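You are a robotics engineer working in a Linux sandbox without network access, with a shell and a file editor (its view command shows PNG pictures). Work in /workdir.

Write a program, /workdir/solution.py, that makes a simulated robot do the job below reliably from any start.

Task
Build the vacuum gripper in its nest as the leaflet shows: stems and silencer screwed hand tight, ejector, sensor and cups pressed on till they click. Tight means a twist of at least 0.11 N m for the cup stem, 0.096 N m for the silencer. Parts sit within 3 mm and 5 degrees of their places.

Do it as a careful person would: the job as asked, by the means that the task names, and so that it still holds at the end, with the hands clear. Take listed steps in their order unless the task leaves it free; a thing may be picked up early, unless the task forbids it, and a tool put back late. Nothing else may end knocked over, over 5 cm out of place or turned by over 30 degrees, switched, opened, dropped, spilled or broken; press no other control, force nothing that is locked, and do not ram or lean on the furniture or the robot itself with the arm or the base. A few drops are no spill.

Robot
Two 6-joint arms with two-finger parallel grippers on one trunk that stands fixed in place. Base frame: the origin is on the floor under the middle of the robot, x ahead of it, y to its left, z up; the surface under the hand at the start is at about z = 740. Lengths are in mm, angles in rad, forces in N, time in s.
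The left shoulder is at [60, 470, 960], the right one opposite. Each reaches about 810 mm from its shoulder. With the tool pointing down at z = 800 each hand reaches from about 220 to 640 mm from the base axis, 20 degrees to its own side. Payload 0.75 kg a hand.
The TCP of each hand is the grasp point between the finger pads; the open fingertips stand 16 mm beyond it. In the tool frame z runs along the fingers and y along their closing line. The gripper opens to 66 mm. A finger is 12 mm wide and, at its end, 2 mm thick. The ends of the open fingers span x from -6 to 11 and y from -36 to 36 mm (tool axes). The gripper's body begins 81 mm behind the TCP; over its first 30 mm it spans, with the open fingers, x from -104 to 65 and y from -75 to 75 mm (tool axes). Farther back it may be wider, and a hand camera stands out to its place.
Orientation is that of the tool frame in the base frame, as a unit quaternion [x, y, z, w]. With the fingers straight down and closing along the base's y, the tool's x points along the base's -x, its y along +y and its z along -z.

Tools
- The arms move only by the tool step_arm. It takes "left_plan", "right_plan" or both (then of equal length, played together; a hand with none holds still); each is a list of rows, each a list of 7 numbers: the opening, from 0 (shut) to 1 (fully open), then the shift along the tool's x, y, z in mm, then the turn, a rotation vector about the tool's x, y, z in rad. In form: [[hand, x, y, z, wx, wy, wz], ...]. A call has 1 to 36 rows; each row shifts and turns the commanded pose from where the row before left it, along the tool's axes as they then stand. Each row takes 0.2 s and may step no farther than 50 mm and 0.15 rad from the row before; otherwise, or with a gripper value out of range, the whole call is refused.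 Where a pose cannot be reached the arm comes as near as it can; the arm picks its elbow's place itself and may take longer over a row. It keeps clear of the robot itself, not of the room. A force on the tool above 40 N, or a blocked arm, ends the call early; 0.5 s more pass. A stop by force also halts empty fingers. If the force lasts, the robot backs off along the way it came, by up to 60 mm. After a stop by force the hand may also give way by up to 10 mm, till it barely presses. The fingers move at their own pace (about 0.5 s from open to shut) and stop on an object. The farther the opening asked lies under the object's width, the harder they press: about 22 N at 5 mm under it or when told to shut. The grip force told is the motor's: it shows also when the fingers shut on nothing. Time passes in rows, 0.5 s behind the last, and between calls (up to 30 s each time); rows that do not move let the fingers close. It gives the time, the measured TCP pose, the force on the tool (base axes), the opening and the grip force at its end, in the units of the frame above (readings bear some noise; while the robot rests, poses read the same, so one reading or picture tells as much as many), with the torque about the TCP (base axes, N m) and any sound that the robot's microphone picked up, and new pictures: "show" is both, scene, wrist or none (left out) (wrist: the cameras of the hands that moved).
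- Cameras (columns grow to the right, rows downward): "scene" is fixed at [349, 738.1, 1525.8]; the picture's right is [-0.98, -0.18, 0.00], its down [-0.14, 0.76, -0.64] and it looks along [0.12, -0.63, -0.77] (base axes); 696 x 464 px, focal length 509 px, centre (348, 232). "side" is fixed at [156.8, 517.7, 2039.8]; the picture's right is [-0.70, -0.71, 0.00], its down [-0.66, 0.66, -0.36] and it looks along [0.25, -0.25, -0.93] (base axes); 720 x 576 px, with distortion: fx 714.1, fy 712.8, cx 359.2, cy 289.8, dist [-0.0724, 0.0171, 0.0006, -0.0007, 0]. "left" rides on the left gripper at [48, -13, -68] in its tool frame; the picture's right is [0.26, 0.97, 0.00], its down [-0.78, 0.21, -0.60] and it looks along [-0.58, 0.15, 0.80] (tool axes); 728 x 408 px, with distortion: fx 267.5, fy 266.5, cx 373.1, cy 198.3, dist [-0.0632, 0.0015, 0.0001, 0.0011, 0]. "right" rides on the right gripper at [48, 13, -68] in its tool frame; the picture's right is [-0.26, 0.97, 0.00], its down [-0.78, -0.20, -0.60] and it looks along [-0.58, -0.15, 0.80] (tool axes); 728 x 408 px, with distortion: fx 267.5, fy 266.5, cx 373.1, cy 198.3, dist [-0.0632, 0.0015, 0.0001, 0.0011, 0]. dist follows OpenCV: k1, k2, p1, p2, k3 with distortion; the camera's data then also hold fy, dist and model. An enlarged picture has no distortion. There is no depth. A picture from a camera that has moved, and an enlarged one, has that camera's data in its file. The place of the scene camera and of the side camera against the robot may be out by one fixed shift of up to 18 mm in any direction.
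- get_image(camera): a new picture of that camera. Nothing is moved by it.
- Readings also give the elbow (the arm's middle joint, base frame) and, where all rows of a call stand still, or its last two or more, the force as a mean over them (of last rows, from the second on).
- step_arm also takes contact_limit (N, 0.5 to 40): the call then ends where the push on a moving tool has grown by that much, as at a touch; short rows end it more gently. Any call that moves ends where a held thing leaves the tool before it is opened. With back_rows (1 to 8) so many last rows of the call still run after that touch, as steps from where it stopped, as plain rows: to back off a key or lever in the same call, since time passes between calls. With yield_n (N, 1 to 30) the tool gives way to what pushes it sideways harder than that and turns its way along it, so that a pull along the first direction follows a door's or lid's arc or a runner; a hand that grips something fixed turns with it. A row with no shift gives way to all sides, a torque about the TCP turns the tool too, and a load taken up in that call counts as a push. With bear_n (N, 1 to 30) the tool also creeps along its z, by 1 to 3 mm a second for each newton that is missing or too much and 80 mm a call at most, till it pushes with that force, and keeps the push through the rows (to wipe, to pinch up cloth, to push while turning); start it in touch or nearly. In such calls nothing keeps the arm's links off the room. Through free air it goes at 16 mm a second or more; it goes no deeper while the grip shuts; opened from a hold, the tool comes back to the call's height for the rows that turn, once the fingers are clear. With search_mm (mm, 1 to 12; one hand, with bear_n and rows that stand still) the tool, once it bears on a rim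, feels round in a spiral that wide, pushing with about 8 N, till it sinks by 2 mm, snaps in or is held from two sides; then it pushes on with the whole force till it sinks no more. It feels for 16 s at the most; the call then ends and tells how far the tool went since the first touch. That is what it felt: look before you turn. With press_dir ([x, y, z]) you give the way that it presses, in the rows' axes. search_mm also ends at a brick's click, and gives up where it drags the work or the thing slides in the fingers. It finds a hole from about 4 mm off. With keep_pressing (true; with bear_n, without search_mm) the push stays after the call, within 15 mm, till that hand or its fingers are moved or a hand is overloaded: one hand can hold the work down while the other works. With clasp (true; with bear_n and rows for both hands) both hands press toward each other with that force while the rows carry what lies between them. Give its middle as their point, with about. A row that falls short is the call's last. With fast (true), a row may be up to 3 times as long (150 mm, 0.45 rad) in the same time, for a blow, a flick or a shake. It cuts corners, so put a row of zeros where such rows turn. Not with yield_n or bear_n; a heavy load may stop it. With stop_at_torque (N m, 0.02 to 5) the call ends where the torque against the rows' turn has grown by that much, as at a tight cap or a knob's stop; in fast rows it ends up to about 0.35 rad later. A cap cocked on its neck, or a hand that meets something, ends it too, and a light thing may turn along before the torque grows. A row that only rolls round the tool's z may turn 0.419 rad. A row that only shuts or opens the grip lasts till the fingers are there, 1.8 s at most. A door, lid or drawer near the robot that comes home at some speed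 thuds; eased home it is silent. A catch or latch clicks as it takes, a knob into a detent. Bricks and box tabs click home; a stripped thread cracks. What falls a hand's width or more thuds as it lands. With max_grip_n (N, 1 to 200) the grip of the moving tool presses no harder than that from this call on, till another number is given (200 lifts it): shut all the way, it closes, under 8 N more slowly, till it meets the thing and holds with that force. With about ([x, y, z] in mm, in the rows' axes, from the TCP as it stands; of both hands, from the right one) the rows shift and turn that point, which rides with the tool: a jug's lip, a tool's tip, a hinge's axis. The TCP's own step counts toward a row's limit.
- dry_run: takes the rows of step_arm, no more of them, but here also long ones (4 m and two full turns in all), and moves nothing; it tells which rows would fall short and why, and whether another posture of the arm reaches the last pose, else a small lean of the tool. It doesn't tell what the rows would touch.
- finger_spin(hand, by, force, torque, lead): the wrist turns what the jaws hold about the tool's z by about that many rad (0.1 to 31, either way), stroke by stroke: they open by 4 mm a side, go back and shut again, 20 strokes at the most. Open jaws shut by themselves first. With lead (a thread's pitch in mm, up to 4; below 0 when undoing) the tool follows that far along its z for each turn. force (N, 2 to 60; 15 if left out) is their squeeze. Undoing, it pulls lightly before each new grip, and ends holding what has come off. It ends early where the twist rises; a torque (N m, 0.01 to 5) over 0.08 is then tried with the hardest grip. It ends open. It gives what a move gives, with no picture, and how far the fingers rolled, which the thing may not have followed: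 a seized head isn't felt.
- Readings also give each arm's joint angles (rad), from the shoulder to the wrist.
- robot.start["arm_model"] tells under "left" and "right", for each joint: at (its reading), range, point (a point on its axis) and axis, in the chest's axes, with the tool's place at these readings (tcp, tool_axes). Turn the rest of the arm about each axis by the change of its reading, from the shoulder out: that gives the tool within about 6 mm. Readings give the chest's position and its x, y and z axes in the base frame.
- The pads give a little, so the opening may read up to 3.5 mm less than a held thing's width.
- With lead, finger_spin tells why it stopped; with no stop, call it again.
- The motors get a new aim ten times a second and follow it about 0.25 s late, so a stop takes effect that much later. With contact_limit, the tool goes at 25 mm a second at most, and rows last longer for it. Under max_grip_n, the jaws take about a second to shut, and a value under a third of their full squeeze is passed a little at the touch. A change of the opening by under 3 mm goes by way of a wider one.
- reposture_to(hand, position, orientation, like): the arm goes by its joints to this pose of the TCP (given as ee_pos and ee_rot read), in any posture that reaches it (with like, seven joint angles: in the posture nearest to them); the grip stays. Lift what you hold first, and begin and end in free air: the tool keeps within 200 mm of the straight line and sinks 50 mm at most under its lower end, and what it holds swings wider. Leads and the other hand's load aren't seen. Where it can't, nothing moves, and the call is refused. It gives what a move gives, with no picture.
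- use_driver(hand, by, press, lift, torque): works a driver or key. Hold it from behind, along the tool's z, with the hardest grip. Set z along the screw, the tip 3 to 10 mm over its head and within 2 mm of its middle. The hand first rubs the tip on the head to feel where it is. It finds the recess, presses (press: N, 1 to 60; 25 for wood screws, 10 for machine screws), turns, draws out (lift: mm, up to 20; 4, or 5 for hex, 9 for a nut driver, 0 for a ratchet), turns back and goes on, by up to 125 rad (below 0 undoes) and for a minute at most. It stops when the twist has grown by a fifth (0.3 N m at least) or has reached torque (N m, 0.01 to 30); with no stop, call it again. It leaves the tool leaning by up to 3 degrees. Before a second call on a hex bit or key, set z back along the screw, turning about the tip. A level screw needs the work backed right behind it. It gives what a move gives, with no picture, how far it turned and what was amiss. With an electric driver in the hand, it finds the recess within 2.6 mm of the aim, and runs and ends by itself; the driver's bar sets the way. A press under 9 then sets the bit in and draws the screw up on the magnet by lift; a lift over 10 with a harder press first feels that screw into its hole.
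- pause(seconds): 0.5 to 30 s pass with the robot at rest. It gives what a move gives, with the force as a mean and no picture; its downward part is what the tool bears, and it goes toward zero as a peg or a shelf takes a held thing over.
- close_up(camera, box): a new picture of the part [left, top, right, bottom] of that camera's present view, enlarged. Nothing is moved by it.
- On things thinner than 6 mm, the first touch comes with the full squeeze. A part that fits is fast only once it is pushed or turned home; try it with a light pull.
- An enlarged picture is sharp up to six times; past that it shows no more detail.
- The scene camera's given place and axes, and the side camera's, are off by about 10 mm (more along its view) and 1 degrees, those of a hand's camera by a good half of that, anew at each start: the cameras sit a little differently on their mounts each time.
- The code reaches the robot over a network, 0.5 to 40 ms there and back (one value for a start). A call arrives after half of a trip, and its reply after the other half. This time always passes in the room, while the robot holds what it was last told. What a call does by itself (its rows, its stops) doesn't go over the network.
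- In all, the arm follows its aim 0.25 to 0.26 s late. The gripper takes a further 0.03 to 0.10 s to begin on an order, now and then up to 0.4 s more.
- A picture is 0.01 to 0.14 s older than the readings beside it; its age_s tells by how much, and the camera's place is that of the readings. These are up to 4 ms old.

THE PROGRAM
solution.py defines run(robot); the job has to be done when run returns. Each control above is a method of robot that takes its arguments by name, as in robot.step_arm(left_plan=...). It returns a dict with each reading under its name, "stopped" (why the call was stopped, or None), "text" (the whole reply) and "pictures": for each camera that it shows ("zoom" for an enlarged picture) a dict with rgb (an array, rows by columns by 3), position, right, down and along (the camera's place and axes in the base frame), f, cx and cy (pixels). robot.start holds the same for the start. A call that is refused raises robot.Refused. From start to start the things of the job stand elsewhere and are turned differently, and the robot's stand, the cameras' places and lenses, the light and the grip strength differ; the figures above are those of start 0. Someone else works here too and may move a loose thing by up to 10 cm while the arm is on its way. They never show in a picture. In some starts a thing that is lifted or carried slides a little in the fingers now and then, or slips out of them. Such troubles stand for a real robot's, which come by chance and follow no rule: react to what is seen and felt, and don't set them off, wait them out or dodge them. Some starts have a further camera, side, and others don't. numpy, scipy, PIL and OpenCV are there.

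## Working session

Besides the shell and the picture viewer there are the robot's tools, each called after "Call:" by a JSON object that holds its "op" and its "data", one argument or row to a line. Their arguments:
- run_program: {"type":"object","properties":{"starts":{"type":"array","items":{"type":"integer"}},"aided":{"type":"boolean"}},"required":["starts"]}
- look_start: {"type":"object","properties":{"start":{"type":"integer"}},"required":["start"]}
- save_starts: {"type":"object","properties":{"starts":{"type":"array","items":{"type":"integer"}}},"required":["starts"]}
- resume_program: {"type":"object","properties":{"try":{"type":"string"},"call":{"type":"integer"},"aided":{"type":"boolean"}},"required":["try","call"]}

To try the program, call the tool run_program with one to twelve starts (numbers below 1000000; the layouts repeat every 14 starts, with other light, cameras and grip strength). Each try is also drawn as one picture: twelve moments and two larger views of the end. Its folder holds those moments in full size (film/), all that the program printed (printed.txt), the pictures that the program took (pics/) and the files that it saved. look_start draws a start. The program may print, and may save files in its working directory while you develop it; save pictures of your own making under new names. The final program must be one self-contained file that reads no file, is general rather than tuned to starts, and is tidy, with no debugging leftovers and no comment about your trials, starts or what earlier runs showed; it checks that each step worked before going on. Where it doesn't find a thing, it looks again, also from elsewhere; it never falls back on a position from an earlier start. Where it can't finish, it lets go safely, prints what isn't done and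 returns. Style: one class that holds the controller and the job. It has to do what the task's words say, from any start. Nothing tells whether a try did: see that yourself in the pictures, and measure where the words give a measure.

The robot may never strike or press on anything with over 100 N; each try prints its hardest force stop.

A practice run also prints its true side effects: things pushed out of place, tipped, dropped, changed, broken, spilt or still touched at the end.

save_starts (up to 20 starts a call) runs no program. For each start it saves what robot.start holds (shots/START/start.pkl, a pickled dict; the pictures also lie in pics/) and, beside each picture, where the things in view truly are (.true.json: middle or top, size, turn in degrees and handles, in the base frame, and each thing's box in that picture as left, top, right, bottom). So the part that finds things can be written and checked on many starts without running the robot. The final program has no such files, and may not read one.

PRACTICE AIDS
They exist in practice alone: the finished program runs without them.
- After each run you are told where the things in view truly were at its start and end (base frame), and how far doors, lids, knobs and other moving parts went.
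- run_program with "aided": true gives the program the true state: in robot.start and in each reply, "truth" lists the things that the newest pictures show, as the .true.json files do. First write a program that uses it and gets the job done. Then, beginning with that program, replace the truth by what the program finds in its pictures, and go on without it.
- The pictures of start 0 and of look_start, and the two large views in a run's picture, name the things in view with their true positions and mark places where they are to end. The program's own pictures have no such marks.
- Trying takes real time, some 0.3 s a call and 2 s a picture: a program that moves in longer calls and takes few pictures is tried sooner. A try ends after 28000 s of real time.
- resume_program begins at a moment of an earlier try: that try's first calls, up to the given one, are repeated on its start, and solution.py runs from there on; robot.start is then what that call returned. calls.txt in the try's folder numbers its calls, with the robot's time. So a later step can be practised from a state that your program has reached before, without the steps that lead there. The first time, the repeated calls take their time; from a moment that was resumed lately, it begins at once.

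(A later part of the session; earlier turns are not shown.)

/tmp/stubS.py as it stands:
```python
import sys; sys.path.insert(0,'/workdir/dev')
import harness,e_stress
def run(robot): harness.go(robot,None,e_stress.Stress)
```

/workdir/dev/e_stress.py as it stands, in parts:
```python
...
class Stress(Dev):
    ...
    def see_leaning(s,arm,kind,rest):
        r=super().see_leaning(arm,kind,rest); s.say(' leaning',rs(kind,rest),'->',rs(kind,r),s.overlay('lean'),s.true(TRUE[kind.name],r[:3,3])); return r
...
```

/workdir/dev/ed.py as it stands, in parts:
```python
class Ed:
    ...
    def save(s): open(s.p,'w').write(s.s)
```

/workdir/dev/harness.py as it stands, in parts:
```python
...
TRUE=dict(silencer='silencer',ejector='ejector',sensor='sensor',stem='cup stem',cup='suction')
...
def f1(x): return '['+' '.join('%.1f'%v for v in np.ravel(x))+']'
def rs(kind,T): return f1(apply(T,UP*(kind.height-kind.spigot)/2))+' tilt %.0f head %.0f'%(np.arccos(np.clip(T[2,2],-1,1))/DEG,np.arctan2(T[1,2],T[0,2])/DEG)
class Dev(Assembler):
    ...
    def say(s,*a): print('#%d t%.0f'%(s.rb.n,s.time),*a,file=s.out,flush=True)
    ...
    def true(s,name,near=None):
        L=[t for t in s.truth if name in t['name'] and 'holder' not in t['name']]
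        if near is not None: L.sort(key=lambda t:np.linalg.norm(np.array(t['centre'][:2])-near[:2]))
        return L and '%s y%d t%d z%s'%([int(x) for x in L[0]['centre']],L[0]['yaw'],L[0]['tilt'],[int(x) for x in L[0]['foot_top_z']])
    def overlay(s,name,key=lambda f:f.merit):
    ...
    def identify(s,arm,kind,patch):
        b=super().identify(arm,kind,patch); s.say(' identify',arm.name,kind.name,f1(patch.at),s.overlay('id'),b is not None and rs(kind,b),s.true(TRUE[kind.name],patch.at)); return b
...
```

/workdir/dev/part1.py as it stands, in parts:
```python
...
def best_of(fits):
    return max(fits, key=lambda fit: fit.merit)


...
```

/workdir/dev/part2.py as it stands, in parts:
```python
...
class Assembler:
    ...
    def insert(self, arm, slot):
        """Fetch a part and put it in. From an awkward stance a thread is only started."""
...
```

```bash
cd /workdir; sed -n 520,940p dev/part2.py; cat /tmp/tr.py
```

```text
    def survey(self):
        """Calibrate both arms, tell the frame's ends apart by their holes, and list the slots in their order."""
        view = self.overview()
        places = [patch.at for patch in patches(view, view.place, 'blue', FRAME_Z) if self.in_reach(patch.at)]
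        places += sorted(self.SEARCH, key=lambda point: flat(point - BETWEEN - (150, 0, 0)))[:12]
        first, second = self.arms
        views = self.calibrate(first, places)
        senses = [pose(), pose(rot(UP * np.pi))]
        counts = [sum(fit_pose(view, FRAME, T @ sense, sigmas(1, .3), blockers, 1., 'blue', 0).count
                      for view, T, blockers in views) for sense in senses]
        first.frame = first.frame @ senses[np.argmax(counts)]
        self.calibrate(second, [first.frame[:3, 3]] + places)
        second.frame = second.frame @ senses[int(second.frame[:3, 0] @ first.frame[:3, 0] < 0)]
        self.main, self.helper = sorted(self.arms, key=lambda arm: distance_to(arm, first.frame[:3, 3]))
        corners = sorted(CORNERS, key=lambda xy: -distance_to(self.main, apply(first.frame, (*xy, 0))))
        order = [(SILENCER, (0, 0)), (EJECTOR, (0, 43)), (SENSOR, (0, -43))]
        order += [(kind, xy) for kind in (STEM, CUP) for xy in corners]
        self.slots = [Record(kind=kind, at=np.array([*xy, kind.seat], float), ways=None, seat=None, height=None,
                             turned=0, twists=[], filled=False, fast=False, done=False) for kind, xy in order]

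    # ------------------------------------------------------------ fetching

    def in_reach(self, point):
        return point[0] > 170 and min(distance_to(arm, point) for arm in self.arms) < REACH

    def loose(self, view, eye, frame):
        """The patches in a picture that may be loose parts within reach."""
        fixed = self.hulls(frame) + placed([FLANGE], frame)
        shown = [patch for colour in ('red', 'green', 'warm', 'dark')
                 for patch in patches(view, eye, colour, HOLDER_Z + 15) if self.in_reach(patch.at)]
        return [patch for patch in shown
                if not any(crossed(planes, eye[:3, 3], patch.at[None], 6, 2)[0] for planes in fixed)]

    def places(self, kind):
        """Where to look for a part: where it or its like last was, where the overview shows its colour, all over."""
        known = [point for point in (self.clue, self.stock.get(kind.name)) if point is not None]
        yield from known
        view, frame = self.overview(), self.main.frame
        shown = [patch for patch in self.loose(view, view.place, frame) if likeness(kind, patch)]
        shown.sort(key=lambda patch: (-likeness(kind, patch), abs(flat(patch.at - frame[:3, 3]) - 230)))
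        yield from (patch.at for patch in shown)
        yield from sorted(self.SEARCH, key=lambda point: flat(point - (known + [frame[:3, 3]])[0]))

    def find(self, arm, kind, point, skipped):
        """Look round a point for a loose part of that kind. Gives how it rests and what is around it, or None."""
        outlook = lookout(arm, np.array([*point[:2], HOLDER_Z]), 290, self.variety)
        view, eye = self.visit(arm, outlook), camera(arm)
        loose = self.loose(view, eye, arm.frame)
        likely = [patch for patch in loose
                  if likeness(kind, patch) and all(flat(patch.at - spot) > 25 for spot in skipped)]
        posts = self.posts(arm) + [(*apply(arm.frame, (x, y, 0))[:2], r, FRAME_Z) for x, y, r in FRAME_POSTS]
        for patch in sorted(likely, key=lambda patch: (-likeness(kind, patch), flat(patch.at - point)))[:6]:
            if np.linalg.norm(untwist(inv(eye) @ camera(arm))) > 10:
                self.travel(arm, outlook)
            fits = self.identify(arm, kind, patch)
            fit = best_of(fits)
            if (fit.score < .62 or leaning(kind, fit.rest)) and any(f.kind is kind and f.score > .46 for f in fits):
                fit = self.see_again(arm, patch, fits, posts)
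            if fit.kind is kind and fit.score > .5:
                posts += [post for other in loose for post in posts_of(other)
                          if other.colour != 'dark' and flat(other.at - patch.at) > 25]
                blockers = own_blockers(arm) + placed(kind.hull + kind.whole, inv(eye) @ fit.rest)
                posts += low_posts(clutter(view, eye, blockers, patch.at)[0])
                return Record(kind=kind, rest=fit.rest, at=patch.at, posts=posts)
        return None

    def identify(self, arm, kind, patch):
        """Fits for the part of a patch: as that kind or its like in a holder, and then however else it may rest."""
        eye, blockers = camera(arm), own_blockers(arm)
        close = self.zoom(arm, apply(inv(eye), patch.at + corners_of((-38, 38), (-38, 38), (-15, 5))))

        def tried(kind, rest):
            middle = apply(rest, UP * (kind.middle if patch.colour == kind.colour else kind.height / 2))
            return fit_resting(close, eye, kind, shifted(rest, at_height(patch, middle[2]) - middle), blockers, 10)

        def in_holder(kinds):
            return [tried(other, pose(t=UP * (HOLDER_Z + 1))) for other in kinds if other.colour == kind.colour]

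        def on_end(z):
            return [tried(kind, tilted(kind, UP * z, 0, tilt)) for tilt in (0, np.pi)]

        fits = in_holder((STEM, SILENCER) if kind.tight else [kind]) + on_end(TABLE_Z)
        if best_of(fits).score < .62:
            fits += in_holder([EJECTOR] if kind.tight else (STEM, SILENCER)) + on_end(HOLDER_Z) + on_end(FRAME_Z)
        if best_of(fits).score < .62:
            laid = best_of(tried(kind, lying(kind, UP * TABLE_Z, heading)) for heading in HEADINGS)
            propped = best_of(tried(kind, tilted(kind, UP * TABLE_Z, *way)) for way in LEANING)
            for fit in (laid, bettered(close, eye, propped, blockers)):
                fits += [fit] + [tried(kind, raised(fit.rest, dz)) for dz in (9, 18, 36, 54)]
        return fits

    def see_again(self, arm, patch, fits, posts):
        """The best of doubtful fits, from nearer by and from another side, where the posts do not hide the part."""
        def worth(T):
            eye = apply(T, arm.mount[:3, 3])
            sight = unit(patch.at - eye)
            clear = clearance(spaced(eye, at_height(patch, HOLDER_Z), 3), posts)
            return clear / 20 - abs(sight @ best_of(fits).rest[:3, 2]) - sight @ patch.ray

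        turns = np.array([-75, -40, 0, 40, 75]) * DEG + self.variety / 3
        self.travel(arm, max((lookout(arm, patch.at, 220, turn, 12 * DEG) for turn in turns), key=worth))
        eye, blockers = camera(arm), own_blockers(arm)
        around = [at_height(patch, z) + corners_of((-30, 30), (-30, 30), [0]) for z in (TABLE_Z, FRAME_Z + 30)]
        close = self.zoom(arm, apply(inv(eye), np.vstack(around)))
        fits = [fit_resting(close, eye, fit.kind, fit.rest, blockers, 12) for fit in fits]
        fit = best_of([fit for fit in fits if fit.score > .4] or fits)
        return fit if on_its_end(fit.rest) else bettered(close, eye, fit, blockers)

    def take(self, arm, part, goal, askew=0.):
        """Pick a part up, with the tool about at goal. One that lies askew may be set straight by the fingers."""
        kind, width = part.kind, span(part.kind, inv(part.rest) @ goal)
        self.misses += 1
        self.travel(arm, raised(goal, 45), 56)
        close = self.zoom_on(arm, kind, inv(camera(arm)) @ part.rest, 14, kind.spigot)
        fit = fit_resting(close, camera(arm), kind, part.rest, own_blockers(arm), 12)
        if fit.score < .45:
            raise RuntimeError(f'the {kind.name} is not seen where it was')
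        seen, goal = camera(arm) @ fit.T, fit.rest @ inv(part.rest) @ goal
        self.move(arm, raised(goal, 32), width + GAP)
        self.guide(arm, PAD, apply(raised(goal, 32), PAD), 2.5)
        self.move(arm, raised(goal, 4), mm=8)
        self.guide(arm, PAD, apply(goal, PAD), 1)
        gripped = tool(arm)
        self.grip(arm, [0, 0, 0])
        if not .65 * width < arm.width < width + 2 + 18 * abs(askew):
            raise RuntimeError(f'the fingers missed the {kind.name}')
        T = inv(gripped) @ straightened(kind, seen, askew * (arm.width < width))
        arm.held = Record(kind=kind, T=T, rest=fit.rest, goal=goal, seated=False, patience=1)
        self.heard, self.misses = '', 0
        self.rise(arm, 55)
        self.check_hold(arm, 6)

    def check_hold(self, arm, reach):
        """Measure the held part; where that fails it is taken to sit as it did."""
        with suppress(RuntimeError):
            self.see_held(arm, self.zoom_on(arm, arm.held.kind, inv(arm.mount) @ arm.held.T, 10), reach)

    def let_go(self, arm):
        self.creep(arm, arm.q, 2)
        arm.held = None
        self.grip(arm, np.linspace(arm.width, min(arm.width + GAP + 3, 66), 4)[[1, 2, 3, 3]])
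        self.rise(arm, 42)

    def set_down(self, arm):
        """Put the held part where it is to rest."""
        held, kind = arm.held, arm.held.kind
        depth = kind.spigot * upright(held.rest)

        def over(gap):
            T = standing(arm, held.rest[:3, 3], yaw_of(held.goal)) if upright(held.rest) else held.goal
            return raised(T, depth + gap)

        self.travel(arm, over(15))
        self.check_hold(arm, 8)
        self.move(arm, over(10))
        self.guide(arm, held.T[:3, 3], apply(over(3), held.T[:3, 3]), 1)
        self.press(arm, held.T[:3, 3], 1.5, depth + 7)
        self.let_go(arm)
        self.clue = held.rest[:3, 3]

    def put_aside(self, arm, part, leans):
        """Put a part on a bare spot. Tells whether that could be done."""
        kind, ways = part.kind, list(islice(picks(arm, part), 24))
        if not ways or kind is not CUP and LEANS[-1] not in leans:
            return False
        view = self.visit(arm, lookout(arm, BETWEEN + (40, 0, 0), 380))
        taken, hidden = clutter(view, camera(arm), own_blockers(arm), BETWEEN)
        spots = BETWEEN + corners_of(range(-80, 81, 20), range(-140, 141, 20), [0])
        bare = flat(np.vstack([taken, hidden])[:, None] - spots).min(0, initial=60)
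        spots = [spots[k] for k in np.argsort(flat(spots - BETWEEN) - 5 * bare) if bare[k] > 38][:30]
        posts = [post for post in part.posts if post[3] > HOLDER_Z] + low_posts(taken)
        first = 5 * self.misses % len(ways)
        for rests in layings(self.main, part, leans[0], spots, posts):
            for (hold, pick, askew), rest in product(ways[first:] + ways[:first], rests):
                goal = grasp(arm, kind, rest, hold, posts)
                if goal is not None:
                    self.take(arm, part, pick, askew)
                    arm.held.rest, arm.held.goal, arm.held.patience = rest, goal, 0
                    self.set_down(arm)
                    return True
        return False

    def fetch(self, slot):
        """Get a part for a slot into the main hand, by way of a bare spot if it cannot be taken as it is."""
        kind, main = slot.kind, self.main
        leans = [way.lean for way in slot.ways[:1 if kind is CUP else None]]
        seen, skipped = [], {arm.name: [] for arm in self.arms}
        for place in self.places(kind):
            arm = min(self.arms, key=lambda arm: distance_to(arm, place) - 30 * (arm is main))
            looks = [(arm, place)] if all(flat(place - point) > 50 for point in seen) else []
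            while looks and len(seen) < 40:
                arm, point = looks.pop()
                seen.append(point)
                part = self.find(arm, kind, point, skipped[arm.name])
                if part is None:
                    continue
                self.clue, rest = part.at, part.rest
                if upright(rest) and abs(rest[2, 3] - HOLDER_Z) < 6:
                    self.stock[kind.name] = part.at
                if arm is not main:
                    farther = rot(UP * bearing(main, part.at)) @ (18, 0, 0)
                    rest = shifted(main.frame @ inv(arm.frame) @ rest, farther)
                goals = (grasp(main, kind, rest, side_hold(kind, lean), part.posts) for lean in leans)
                goal = next((goal for goal in goals if goal is not None), None)
                if goal is not None and arm is main:
                    return self.take(main, part, goal)
                if goal is not None and not skipped[main.name] or self.put_aside(arm, part, leans):
                    looks.append((main, self.clue))
                else:
                    skipped[arm.name].append(part.at)
                    if distance_to(self.other(arm), part.at) < REACH:
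                        looks.append((self.other(arm), part.at))
        raise RuntimeError(f'no {kind.name} is found within reach')

    # ------------------------------------------------------------ fitting

    def engage(self, arm, slot, way):
        """Put the held part's spigot into its hole, or the held cup over its barb."""
        kind = slot.kind
        mouth = np.array([*slot.at[:2], kind.mouth])

        def tip():
            return apply(arm.held.T, -UP * kind.spigot)

        def hover(frame, gap):
            return standing(arm, apply(frame, mouth) + UP * (kind.spigot + gap), way.yaw)

        self.park(self.helper)
        self.travel(arm, hover(arm.frame, 18))
        frame = self.see_mouth(arm, slot)
        for offset in ((0, 0), (0, 0), (.8, 0), (-.8, 0), (0, .8), (0, -.8)):
            aside = rot(UP * way.yaw) @ (*offset, 0)
            self.move(arm, hover(frame, 7), mm=4)
            self.guide(arm, tip(), apply(frame, mouth) + aside + 4 * UP, 1)
            frame = self.see_mouth(arm, slot, frame)
            self.guide(arm, tip(), apply(frame, mouth) + aside + .3 * UP, .4)
            arm.held.seated = self.press(arm, tip(), 3, 3)
            if not arm.held.seated:
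                frame = self.see_mouth(arm, slot, frame)
                miss = apply(inv(frame) @ tool(arm), tip()) - mouth
                arm.held.seated = miss[2] < -1.8 and flat(miss) < 2
            if arm.held.seated:
                slot.seat = apply(frame, slot.at)
                return
            self.rise(arm, 9)
            frame = self.see_mouth(arm, slot)
        raise RuntimeError(f'the {kind.name} does not go in')

    def screw(self, arm, slot, way, most):
        """Turn the part clockwise in strokes, by about that much at most, till the twist is well above what is asked.
        Tells whether it is."""
        kind, fast = slot.kind, bool(way.lean < 8 * DEG)

        def swing(start, end, opening, force):
            yaws = np.linspace(start, end, int(abs(end - start) / (.28 if fast else .14)) + 2)[1:]
            base = slot.seat + UP * np.clip(4 - slot.turned / TURN, 1, 4)
            poses = [standing(arm, base, yaw) if arm.held else gripping(kind, base, yaw, way.lean) for yaw in yaws]
            return [(q, opening, pushing(arm, q, kind.pad, force)) for q in (solve(arm, T) for T in poses)]

        start, limit = way.yaw if arm.held else way.high, slot.turned + most
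        while True:
            steps = [(arm.aim, 0, 0)] * 3
            pieces = int((start - way.low) / (45 * DEG)) + 1 if slot.turned + start - way.low > 3.3 * TURN else 1
            yaws = np.linspace(start, way.low, pieces + 1)
            for a, b in zip(yaws, yaws[1:]):
                self.play(arm, steps + swing(a, b, 0, 1), False, fast)
                steps, slot.turned = [], slot.turned + a - b
                if arm.width < kind.radius:
                    raise RuntimeError(f'the {kind.name} is not in the fingers')
                slot.twists.append(max(arm.twist - kind.tight - .025, 0) * (slot.turned > 3.3 * TURN))
                if sum(slot.twists[-6:]) > .09:
                    return True
            if slot.turned > limit:
                return False
            arm.held, start = None, way.high
            opening = [(arm.aim, 2 * kind.radius + GAP, 0)] * 2
            self.play(arm, opening + swing(way.low, way.high, None, 0), True, fast)

    def push_on(self, arm, top, way, most, travel):
        """Press on a place with the ends of the fingers. Tells whether something clicked."""
        ends, R, self.heard = np.array([3., 0., 16.]), facing(way.yaw, way.lean), ''
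        self.travel(arm, pose(R, top + UP * 15 - R @ ends), 8)
        self.guide(arm, ends, top + UP, .6)
        clicked = self.press(arm, ends, most, travel)
        self.creep(arm, arm.q, 2)
        self.rise(arm, 30)
        return clicked

    def insert(self, arm, slot):
        """Fetch a part and put it in. From an awkward stance a thread is only started."""
        kind = slot.kind
        if not arm.held:
            self.fetch(slot)
        lean = np.arctan2(-arm.held.T[0, 2], -arm.held.T[2, 2])
        way = min(slot.ways, key=lambda way: abs(way.lean - lean))
        slot.fast, slot.turned, slot.twists = False, 0, []
        self.engage(arm, slot, way)
        if kind.tight:
            slot.fast = self.screw(arm, slot, way, 6 * TURN if way.worth > slot.ways[0].worth - .5 else 0)
        else:
            slot.fast = self.press(arm, arm.held.T[:3, 3], kind.force, kind.mouth - kind.seat + kind.spigot + 2)
        self.let_go(arm)

    def drive_home(self, arm, slot):
        """Screw or press home a part that stands in its place."""
        kind, way = slot.kind, slot.ways[0]
        if kind.tight:
            goal = gripping(kind, slot.seat + 3 * UP, way.high, way.lean)
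            self.move(arm, raised(goal, 32), 2 * kind.radius + GAP)
            self.guide(arm, PAD, apply(raised(goal, 32), PAD), 2.5)
            self.move(arm, goal, mm=8)
            slot.fast = self.screw(arm, slot, way, 6 * TURN)
            self.let_go(arm)
        else:
            top = slot.seat + UP * (kind.height + slot.height - 4 * (kind is CUP))
            clicked = self.push_on(arm, top, way, kind.force + 6, slot.height + 6)
            slot.fast = slot.fast or clicked or slot.height < 1

    def inspect(self, arm, slot):
        """Look at a slot from just above where its part is gripped; for a cup, from where the frame shows below it."""
        way, seat = slot.ways[0], apply(arm.frame, slot.at)
        goal = raised(gripping(slot.kind, seat, way.yaw, way.lean), 45)
        self.park(self.helper)
        self.travel(arm, lookout(arm, seat, 175, self.variety, 20 * DEG) if slot.kind is CUP else goal, 56)
        self.see_slot(arm, slot)

    def level(self):
        """See that the frame lies where it did, and flat in its nest; press it down where it does not."""
        arm = self.main
        for _ in range(3):
            view = self.visit(arm, lookout(arm, arm.frame[:3, 3], 260, self.variety))
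            fits = [self.see_frame(arm, view, reach, sigmas(reach, reach / 3)) for reach in (4, 8, 12)]
            fit = max(fits, key=lambda fit: fit.count)
            fit = fit if fit.share > .6 else find_frame(view, camera(arm), own_blockers(arm))
            if not fit or fit.share < .5:
                raise RuntimeError('the frame is not found')
            seen = camera(arm) @ fit.T
            turn = (yaw_of(seen) - yaw_of(arm.frame) + np.pi / 2) % np.pi - np.pi / 2
            if flat(seen[:3, 3] - arm.frame[:3, 3]) > 8 or abs(turn) > 4 * DEG:
                frame = pose(rot(UP * turn) @ arm.frame[:3, :3], (*seen[:2, 3], arm.frame[2, 3]))
                self.helper.frame, arm.frame = frame @ inv(arm.frame) @ self.helper.frame, frame
            if tilt_of(seen) < 2.5 * DEG or arm.held:
                return
            top = max(apply(seen, [(0, -78, 0), (0, 78, 0)]), key=lambda point: point[2])
            for way in stances(arm, SENSOR, top - 9 * UP, self.posts(arm))[:1]:
                self.push_on(arm, top, way, 15, 15)
        raise RuntimeError('the frame does not lie flat')

    def fit(self, slot):
        """One go at a slot, from whatever state it is in."""
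        arm, kind, again = self.main, slot.kind, slot.ways is not None
        if again:
            self.level()
        slot.ways = stances(arm, kind, apply(arm.frame, slot.at), self.posts(arm, slot))
        if not slot.ways:
            raise RuntimeError(f'the place of the {kind.name} is out of reach')
        if again and not arm.held:
            self.inspect(arm, slot)
        if not slot.filled:
            self.insert(arm, slot)
            self.inspect(arm, slot)
        for _ in range(2):
            if slot.filled and not (slot.fast and slot.height < 2):
                self.drive_home(arm, slot)
                self.inspect(arm, slot)
        if not (slot.filled and slot.fast and slot.height < 2):
            raise RuntimeError(f'the {kind.name} is not home')
        slot.done, self.clue = True, None

    # ------------------------------------------------------------ the job

    def recover(self):
        """Get both hands into free air. A part in its hole stays there; one that gives trouble is put down."""
        for arm in self.arms:
            if arm.held and arm.held.seated:
                arm.held = None
            if apply(tool(arm), PAD)[2] < CLEAR_Z - 40:
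                self.creep(arm, arm.q, 3, None if arm.held else min(max(arm.width + 14, 30), 66))
                self.rise(arm, CLEAR_Z - apply(tool(arm), PAD)[2])
            if arm.astray:
                self.jump(arm, arm.q)
            if arm.held:
                arm.held.patience -= 1
                if arm.held.patience < 0:
                    self.set_down(arm)

    def persist(self, work, *arguments):
        """Try a piece of work some times over. Tells whether it was done."""
        for attempt, turn in enumerate(self.VARIETY):
            self.variety = turn
            try:
                if attempt:
                    self.recover()
                work(*arguments)
                return True
            except (RuntimeError, ValueError, LookupError, cv2.error) as trouble:
                print('Trouble:', trouble)
        return False

    def finish(self):
        self.recover()
        for arm in self.arms:
            if arm.held:
                self.set_down(arm)
            self.park(arm)

    def run(self):
        built = self.persist(self.survey) and all(self.persist(self.fit, slot) for slot in self.slots)
        built = built and self.persist(self.level)
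        self.persist(self.finish)
        missing = [slot.kind.name for slot in self.slots if not slot.done] if self.slots else ['all parts']
        print('The vacuum gripper is built.' if built else 'Not done: ' + (', '.join(missing) or 'levelling the frame'))


def run(robot):
    Assembler(robot).run()
import sys,re
for k in sys.argv[2:]:
    print('===',k)
    L=[l.rstrip() for l in open(f'/workdir/runs/{sys.argv[1]}_start{k}/dev.txt') if not re.search(r'guide|fingers .*\[|senses|held real|  mouth|press|calibrated|nothing at|recover|put aside (left|right)|thud|\?\?',l)]
    cyc=[];cur=[]
    for l in L:
        if 'CYCLE' in l: cyc.append(cur);cur=[]
        cur.append(l)
    cyc.append(cur); ok=0
    for c in cyc[1:]:
        if any(re.search('TROUBLE|-> False|GAVE|trouble',l) for l in c):
            for l in c: print(re.sub(r'/\d\.\d\d/\d+','',l)[:170].replace('identify','id').replace('.0]',']').replace('.0 ',' '))
        else: ok+=1
    print('clean cycles',ok,'of',len(cyc)-1)
```

```bash
cd /workdir/dev; PYTHONPATH=. python3 - <<'E'
from ed import Ed
e=Ed('harness.py')
e("""b=super().identify(arm,kind,patch); s.say(' identify',arm.name,kind.name,f1(patch.at),s.overlay('id'),b is not None and rs(kind,b),s.true(TRUE[kind.name],patch.at)); return b""",
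"""fits=super().identify(arm,kind,patch); b=best_of(fits); s.say(' identify',arm.name,kind.name,f1(patch.at),s.overlay('id'),b.kind.name,'%.2f'%b.score,rs(b.kind,b.rest),s.true(TRUE[kind.name],patch.at)); return fits
    def see_again(s,arm,patch,fits,posts):
        b=super().see_again(arm,patch,fits,posts); s.say(' again',s.overlay('again'),b.kind.name,'%.2f'%b.score,rs(b.kind,b.rest),s.true(TRUE[b.kind.name],patch.at)); return b""")
e.save()
e=Ed('e_stress.py')
e("""    def see_leaning(s,arm,kind,rest):
        r=super().see_leaning(arm,kind,rest); s.say(' leaning',rs(kind,rest),'->',rs(kind,r),s.overlay('lean'),s.true(TRUE[kind.name],r[:3,3])); return r
""","")
e.save()
E
cat ed.py; cat dbg.py; cd ..; bash dev/build.sh; python3 /tmp/lint.py; python3 -c "
import sys; sys.path.insert(0,'dev')
import harness,e_stress"; sed -n 1,400p dev/part1.py
```

```text
class Ed:
    def __init__(s,p): s.p='/workdir/dev/'+p; s.s=open(s.p).read()
    def __call__(s,a,b,n=1):
        c=s.s.count(a); assert c>=1 and (n==0 or c==n),(c,a); s.s=s.s.replace(a,b); return s
    def between(s,a,b,new):
        i=s.s.index(a); j=s.s.index(b,i); s.s=s.s[:i]+new+s.s[j:]; return s
    def save(s): open(s.p,'w').write(s.s)
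"""development: overlays and old logs with the new library"""
import pickle,glob,json,sys,time; sys.path.insert(0,'/workdir/dev')
from final import *
from mont import mont
np.set_printoptions(precision=2,suppress=True,linewidth=220)
def d6(T): x=untwist(T); return np.r_[x[:3],x[3:]/DEG]
def draw(v,shapes,T,im=None,col=(0,255,255),k=1,blockers=()):
    if im is None: im=cv2.resize(v.rgb.astype(np.uint8)[...,::-1],None,fx=k,fy=k,interpolation=cv2.INTER_CUBIC)
    P=apply(T,outline(shapes,inv(T)[:3,3],1.)[0])
    for u in project(v,P[in_sight(v,P,blockers)]): cv2.circle(im,tuple(np.round((u+.5)*k-.5).astype(int)),0,col,-1)
    return im
def pics(run):
    L=pickle.load(open(f'/workdir/runs/{run}/log.pkl','rb')); F=[(f,json.load(open(f))) for f in sorted(glob.glob(f'/workdir/runs/{run}/pics/*.json'),key=lambda f:int(f.split('/')[-1].split('_')[0])) if 'true' not in f]
    j=0
    for e in L:
        e['views']={}
        for c,p in (e['r'].get('pictures') or {}).items():
            for k in range(j,len(F)):
                f,d=F[k]
                if f.endswith(c+'.json') and np.allclose(d['position'],p['position'],atol=.11) and abs(d['cx']-p['cx'])<.1:
                    q=dict(p); q['rgb']=cv2.imread(f[:-4]+'png')[...,::-1]; e['views'][c]=view_of(q); e['file']=f; j=k+(e['call']!='start'); break
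    return L
def old_arm(path,name='left'):
    o=pickle.load(open(path,'rb')); a=arm_of(name,pickle.load(open('/workdir/shots/0/start.pkl','rb'))); b=o[name]
    for k in('home','points','axes','rest','offsets','mount','frame'): setattr(a,k,getattr(b,k))
    return a,o
undefined set()
unused {'__init__', '_'}
self? set()
fields never read {'dark', 'green', 'red', 'white', 'blue', 'warm'}
1644
"""Builds the vacuum gripper in its nest.

Each arm is calibrated by looking at its own fingers and at the gripper frame. Parts are found by colour and
then measured by laying their outline onto enlarged pictures of the hand cameras. The hand nearer to the frame
fits them all; the other brings what that one cannot reach. Where a hole is too far for an upright hand, the
hand leans, and screws by swinging round the part's axis. Lengths are in mm, angles in rad.
"""
from contextlib import suppress
from itertools import islice, product
from types import SimpleNamespace as Record

import cv2
import numpy as np
from scipy.ndimage import gaussian_filter1d, minimum_filter1d
from scipy.optimize import least_squares
from scipy.spatial import ConvexHull
from scipy.spatial.transform import Rotation

cv2.setNumThreads(1)

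UP = np.array([0., 0., 1.])
DEG = np.pi / 180
TURN = 2 * np.pi


# ---------------------------------------------------------------- poses

def rot(v):
    return cv2.Rodrigues(np.asarray(v, float))[0]


def rotvec(R):
    return Rotation.from_matrix(R).as_rotvec()


def pose(R=None, t=(0, 0, 0)):
    T = np.eye(4)
    T[:3, 3] = t
    if R is not None:
        T[:3, :3] = R
    return T


def twist(x):
    return pose(rot(x[3:6]), x[:3])


def untwist(T):
    return np.r_[T[:3, 3], rotvec(T[:3, :3])]


def inv(T):
    return pose(T[:3, :3].T, -T[:3, :3].T @ T[:3, 3])


def apply(T, points):
    return np.asarray(points, float) @ T[:3, :3].T + T[:3, 3]


def unit(v):
    return v / np.maximum(np.linalg.norm(v, axis=-1, keepdims=True), 1e-12)


def flat(v):
    """The length of a vector seen from above."""
    return np.hypot(v[..., 0], v[..., 1])


def squared(M):
    u, _, v = np.linalg.svd(M)
    return u @ v


def shifted(T, d):
    return pose(t=d) @ T


def raised(T, dz):
    return shifted(T, UP * dz)


def swung(T, point, turn):
    """T turned by a rotation vector about a point."""
    return pose(t=point) @ pose(rot(turn)) @ pose(t=-np.asarray(point)) @ T


def yawed(T, point, yaw):
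    """T turned about the upright through a point till it has that yaw."""
    return swung(T, point, UP * (yaw - yaw_of(T)))


def facing(yaw, lean):
    """Tool axes with the fingers down and their tips leaning towards the bearing yaw."""
    return rot(UP * yaw) @ rot([0, np.pi - lean, 0])


def yaw_of(T):
    return np.arctan2(-T[0, 1], T[1, 1])


def tilt_of(T):
    return np.arccos(np.clip(T[2, 2], -1, 1))


def sigmas(mm, degrees):
    return np.r_[np.broadcast_to(mm, 3), np.broadcast_to(degrees, 3) * DEG]


def root_of(weight, floor):
    """The square root of a weight matrix, with some doubt of its own added."""
    spread = np.linalg.inv(weight + np.diag(sigmas(100, 50) ** -2.)) + np.diag(floor ** 2)
    return np.linalg.cholesky(np.linalg.inv(spread)).T


# ---------------------------------------------------------------- shapes
# A shape has convex solids (rows of planes) and gives its contour as seen from a point:
# positions, tangents, outward directions, and whether they lie on the silhouette.

def corners_of(xs, ys, zs):
    return list(product(xs, ys, zs))


def circle(radius, step):
    n = max(12, int(TURN * radius / step))
    a = np.arange(n) * TURN / n
    return np.c_[np.cos(a), np.sin(a), 0 * a], np.c_[-np.sin(a), np.cos(a), 0 * a]


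def spaced(p, q, step):
    n = int(np.linalg.norm(q - p) / step) + 1
    return p + (q - p) * ((np.arange(n) + .5) / n)[:, None]


def block(corners, creases=True, keep=None):
    """The convex hull of some corners."""
    corners = np.array(corners, float)
    hull = ConvexHull(corners)
    faces = hull.equations
    edges = [(*corners[np.delete(hull.simplices[a], k)], faces[a, :3], faces[b, :3])
             for a in range(len(faces)) for k, b in enumerate(hull.neighbors[a])
             if a < b and faces[a, :3] @ faces[b, :3] < .9999]
    edges = [edge for edge in edges if np.linalg.norm(edge[1] - edge[0]) > 3]
    grazing = .2 if creases else 0

    def contour(eye, step):
        for p, q, a, b in edges:
            P = spaced(p, q, step)
            sight = unit(eye - P)
            fa, fb = sight @ a > grazing, sight @ b > grazing
            m = fa | fb if creases else fa != fb
            if keep:
                m &= keep(P)
            one = np.ones((m.sum(), 1))
            yield P[m], one * unit(q - p), one * (a + b), (fa != fb)[m]

    return Record(solids=[faces[np.unique(faces.round(4), axis=0, return_index=True)[1]]], contour=contour)


def bar(xs, ys, zs, bevel):
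    """A box with bevelled edges."""
    corners = np.array(corners_of(xs, ys, zs), float)
    inward = np.sign(corners.mean(0) - corners) * bevel
    return block(np.vstack([corners + inward * (1 - axis) for axis in np.eye(3)]))


def ring(centre, radius):
    """A level circle on a face: the rim of a hole, or a mark."""
    def contour(eye, step):
        if eye[2] > centre[2]:
            out, along = circle(radius, step / 2)
            yield np.array(centre) + out * radius, along, -out, np.zeros(len(out), bool)

    return Record(solids=[], contour=contour)


def lathed(profile):
    """A body of revolution about z, from (radius, height) pairs going up."""
    p = np.vstack([[0, profile[0][1]], profile, [0, profile[-1][1]]]).astype(float)
    d = unit(np.diff(p, axis=0))
    normal = np.c_[d[:, 1], -d[:, 0]]
    solids = []
    for (r0, z0), (r1, z1) in zip(p, p[1:]):
        if z1 > z0:
            k = (r1 - r0) / (z1 - z0)
            wall = np.c_[circle(10, np.pi)[0] - k * UP, np.full(20, k * z0 - .99 * r0)] / np.hypot(1, k)
            solids.append(np.vstack([wall, [0, 0, 1, -z1], [0, 0, -1, z0]]))

    def contour(eye, step):
        for i in range(1, len(p) - 1):
            out, along = circle(p[i, 0], step)
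            P = out * p[i, 0] + UP * p[i, 1]
            A, B = [out * n[0] + UP * n[1] for n in normal[i - 1:i + 1]]
            fa, fb = ((eye - P) * A).sum(1) > 0, ((eye - P) * B).sum(1) > 0
            m = fa | fb
            yield P[m], along[m], (A + B)[m], (fa != fb)[m]
            k = normal[i] @ (p[i] - [0, eye[2]]) / (normal[i, 0] * flat(eye) + 1e-9)
            if d[i, 1] > 0 and np.linalg.norm(p[i + 1] - p[i]) >= 1.5 and abs(k) < 1:
                line = spaced(p[i], p[i + 1], step)
                one = np.ones((len(line), 1))
                for a in np.arctan2(eye[1], eye[0]) + np.arccos(k) * np.array([-1, 1]):
                    e = np.array([[np.cos(a), np.sin(a), 0], UP])
                    yield line @ e, one * (d[i] @ e), one * (normal[i] @ e), np.ones(len(line), bool)

    return Record(solids=solids, contour=contour)


def placed(shapes, T):
    """The solids of the shapes, moved by T."""
    return [planes @ inv(T) for shape in shapes for planes in shape.solids]


def moved(shape, offset):
    def contour(eye, step):
        for P, *rest in shape.contour(eye - offset, step):
            yield (P + offset, *rest)

    return Record(solids=placed([shape], pose(t=offset)), contour=contour)


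def crossed(planes, eye, points, grow, reach=1.):
    """Which of the sight lines from eye to the points pass through a convex solid."""
    a = planes[:, :3] @ eye + planes[:, 3] - grow
    b = planes[:, :3] @ (points - eye).T + 1e-12
    t = -a[:, None] / b
    return np.where(b < 0, t, 0).max(0, initial=0) < np.where(b > 0, t, reach).min(0, initial=reach)


def outline(shapes, eye, step):
    """The visible contour of the shapes: points, tangents, outward directions, silhouette flags."""
    P, T, N, rim = [np.concatenate(x) for x in zip(*[c for shape in shapes for c in shape.contour(eye, step)])]
    solids = [planes for shape in shapes for planes in shape.solids]
    seen = np.ones(len(P), bool)
    for planes in solids:
        seen &= ~crossed(planes, eye, P, -.1)
    P, T, N, rim = P[seen], T[seen], N[seen], rim[seen]
    out = np.cross(T, P - eye)
    out = unit(out * np.sign((out * N).sum(1))[:, None])
    for planes in solids:
        rim &= ~crossed(planes, eye, P + .6 * out, 0, 9)
    return P, T, out, rim


def cloud(corners, step):
    """Points spread over the convex hull of some corners."""
    corners = np.array(corners, float)
    P = np.vstack([corners] + [spaced(corners[face[k - 1]], corners[face[k]], step)
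                               for face in ConvexHull(corners).simplices for k in range(3)])
    return P[np.unique(np.rint(1.5 * P / step), axis=0, return_index=True)[1]]


# ---------------------------------------------------------------- pictures

def view_of(picture):
    """A picture with its camera."""
    rgb = np.asarray(picture['rgb'], np.float32)
    axes = squared(np.array([picture[k] for k in ('right', 'down', 'along')]).T)
    return Record(rgb=rgb, size=np.array(rgb.shape[1::-1]), place=pose(axes, picture['position']), maps=None,
                  f=np.array([picture['f'], picture.get('fy', picture['f'])], float),
                  centre=np.array([picture['cx'], picture['cy']], float) - .5,
                  dist=np.array(picture.get('dist', np.zeros(5)), float))


def project(view, P):
    depth = np.maximum(P[..., 2], 1e-3)
    x, y = P[..., 0] / depth, P[..., 1] / depth
    k1, k2, p1, p2, k3 = view.dist
    r = np.minimum(x * x + y * y, 3.5)
    g = 1 + r * (k1 + r * (k2 + r * k3))
    return np.stack([x * g + 2 * p1 * x * y + p2 * (r + 2 * x * x),
                     y * g + 2 * p2 * x * y + p1 * (r + 2 * y * y)], -1) * view.f + view.centre


def rays(view, pixels):
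    pixels = np.atleast_2d(np.array(pixels, float))
    P = np.c_[(pixels - view.centre) / view.f, np.ones(len(pixels))]
    for _ in range(30):
        P[:, :2] += (pixels - project(view, P)) / view.f
    return unit(P)


def in_sight(view, P, blockers=()):
    """Which points (camera axes) lie in the picture and behind none of the blockers."""
    u = project(view, P)
    seen = (u > 3).all(1) & (u < view.size - 4).all(1) & (P[:, 2] > 15)
    for planes in blockers:
        seen &= ~crossed(planes, np.zeros(3), P, .5)
    return seen


def colour_map(view, name):
    """How much each pixel has the named colour, from 0 to 1, judged against the grey of the table."""
    if view.maps is None:
        rgb = cv2.GaussianBlur(view.rgb, (0, 0), .7)
        some = rgb[::4, ::4].reshape(-1, 3)
        bright = some.mean(1)
        grey = some[(np.ptp(some, axis=1) < .3 * bright) & (bright >= np.percentile(bright, 60)) & (bright < 245)]
        table = np.median(grey, 0) if len(grey) > 50 else np.full(3, 140.)
        r, g, b = np.moveaxis(rgb * table.mean() / table, 2, 0)
        light = (r + g + b) / 3 / table.mean()

        def over(p, q, low, high):
            return np.clip(((p - q) / (p + q + 20) - low) / (high - low), 0, 1)

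        view.maps = dict(blue=over(b, r, .1, .3), green=over(g, r, .06, .2) * over(g, b, 0, .08),
                         red=over(r, g, .14, .28), warm=over(r, b, .05, .17) * (1 - over(r, g, .16, .26)),
                         yellow=over(g, b, .3, .45), dark=np.clip((.75 - light) / .3, 0, 1),
                         white=np.clip((light - 1.15) / .15, 0, 1))
    return view.maps[name].astype(np.float32)


def sample(image, pixels):
    at = np.asarray(pixels, np.float32)
    at = at if at.ndim == 3 else at[None]
    return cv2.remap(image, at[..., 0], at[..., 1], cv2.INTER_LINEAR, borderMode=cv2.BORDER_REPLICATE)


def crossings(view, pixels, normals, reach, colour):
    """Along each normal, in half pixels from -reach on: the strength of the edge there (1 is clear)."""
    image = view.rgb if colour is None else colour_map(view, colour)
    s = np.arange(-reach - 1, reach + 1.1, .5)
    line = pixels[:, None] + s[None, :, None] * normals[:, None]
    aside = np.c_[-normals[:, 1], normals[:, 0]][:, None]
    profile = sum(sample(image, line + k * aside) for k in (-1.5, 0, 1.5)) / 3
    drop = profile[:, :-4] - profile[:, 4:]
    return s[2:-2], np.linalg.norm(drop, axis=2) / 8 if colour is None else drop / .15


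def nearest_edges(view, pixels, normals, reach, colour):
    """How far along each normal the nearest strong edge lies, and whether there is one."""
    s, strength = crossings(view, pixels, normals, reach + 1.5, colour)
    mid = strength[:, 1:-1]
    score = mid * (mid >= strength[:, :-2]) * (mid > strength[:, 2:]) * np.exp(-.5 * (s[1:-1] / reach) ** 2)
    rows, k = np.arange(len(pixels)), score.argmax(1) + 1
    a, b, c = strength[rows, k - 1], strength[rows, k], strength[rows, k + 1]
    return s[k] + .25 * (a - c) / np.minimum(a - 2 * b + c, -1e-9), (score.max(1) > 0) & (b > 1)


def fit_pose(view, shapes, guess, doubt, blockers=(), step=.7, colour=None, reach=0.):
    """The pose of shapes in a camera's axes, found by laying their outline onto the picture's edges.

    With a colour, the silhouette is first drawn to that colour's border, from reach (mm) away and then ever less.
    Without, poses round about are tried for how well the whole contour meets edges (merit).
    doubt tells how far the guess may be out, in its own axes. score and share are the parts of the contour and
    of the silhouette that lie on an edge in the end.
    """
    fit = Record(T=guess, x=np.zeros(6), weight=np.zeros((6, 6)), share=0, score=0, count=0, merit=0)
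    scale = view.f[0] / np.linalg.norm(guess[:3, 3])
    near = max(2., .25 * scale)

    def contour(silhouette):
        P, along, out, rim = outline(shapes, inv(fit.T)[:3, 3], step)
        use = in_sight(view, apply(fit.T, P), blockers) & (rim | (not silhouette))
        if use.sum() < 10:
            raise LookupError
        P, along, out = P[use], along[use], out[use]
        u, ahead, outside = [project(view, apply(fit.T, P + .05 * d)) for d in (0, along, out)]
        normals = unit(ahead - u)[:, ::-1] * [-1, 1]
        normals *= np.sign(((outside - u) * normals).sum(1))[:, None]
        J = np.stack([((project(view, apply(guess @ twist(fit.x + e * h), P)) - u) * normals).sum(1) / h
                      for e, h in zip(np.eye(6), sigmas(1e-3, 1e-3))], 1)
        return u, normals, J, rim[use]

    def shift(dx):
        fit.x = fit.x + dx
        fit.T = guess @ twist(fit.x)

    def draw(pixels, border=None):
        u, normals, J, rim = contour(border is not None)
        offset, found = nearest_edges(view, u, normals, pixels, border)
        dx = np.zeros(6)
        for k in range(6):
            spread = max(pixels / 3 * .7 ** k, .2 * near)
            w = found / (1 + ((J @ dx - offset) / spread) ** 2) ** 2 / (spread * (2 if border else 3)) ** 2
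            fit.weight = J.T @ (w[:, None] * J)
            dx = np.linalg.solve(fit.weight + np.diag(doubt ** -2.), J.T @ (w * offset) - fit.x / doubt ** 2)
        shift(dx)
        return found & (abs(J @ dx - offset) < .45 * near), rim

    def search(pixels):
        u, normals, J, _ = contour(False)
        few = slice(None, None, len(u) // 300 + 1)
        s, strength = crossings(view, u[few], normals[few], 5 * pixels, None)
        strength, J = np.log1p(strength ** 2).astype(np.float32), J[few]
        moves = np.linalg.cholesky(np.linalg.inv(J.T @ J / len(J) / (pixels / 2) ** 2 + np.diag(doubt ** -2.)))
        chance, best = np.random.default_rng(0), np.zeros((30, 6))
        rows = np.tile(np.arange(len(J), dtype=np.float32), (1030, 1))
        for size in (1, .7, .5, .35, .25, .17, .1):
            blurred = gaussian_filter1d(strength, size * pixels * .5, axis=1)
            parents = best[chance.integers(30, size=1000)]
            tries = np.vstack([best, parents + size * chance.normal(size=(1000, 6)) @ moves.T])
            at = 2 * (np.einsum('ij,jk', np.float32(tries), np.ascontiguousarray(J.T, np.float32)) - np.float32(s[0]))
            merit = cv2.remap(blurred, at, rows, cv2.INTER_NEAREST, borderMode=cv2.BORDER_REPLICATE).mean(1)
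            merit = merit - .01 * (((fit.x + tries) / doubt) ** 2).sum(1)
            best = tries[np.unique(-merit, return_index=True)[1].take(range(30), mode='clip')]
        fit.merit = merit.max()
        shift(best[0])

    try:
        if colour:
            pixels = min(reach * scale, 60)
```

```bash
cd /workdir; cp /tmp/stubS.py solution.py; nproc
```

```text
2
```

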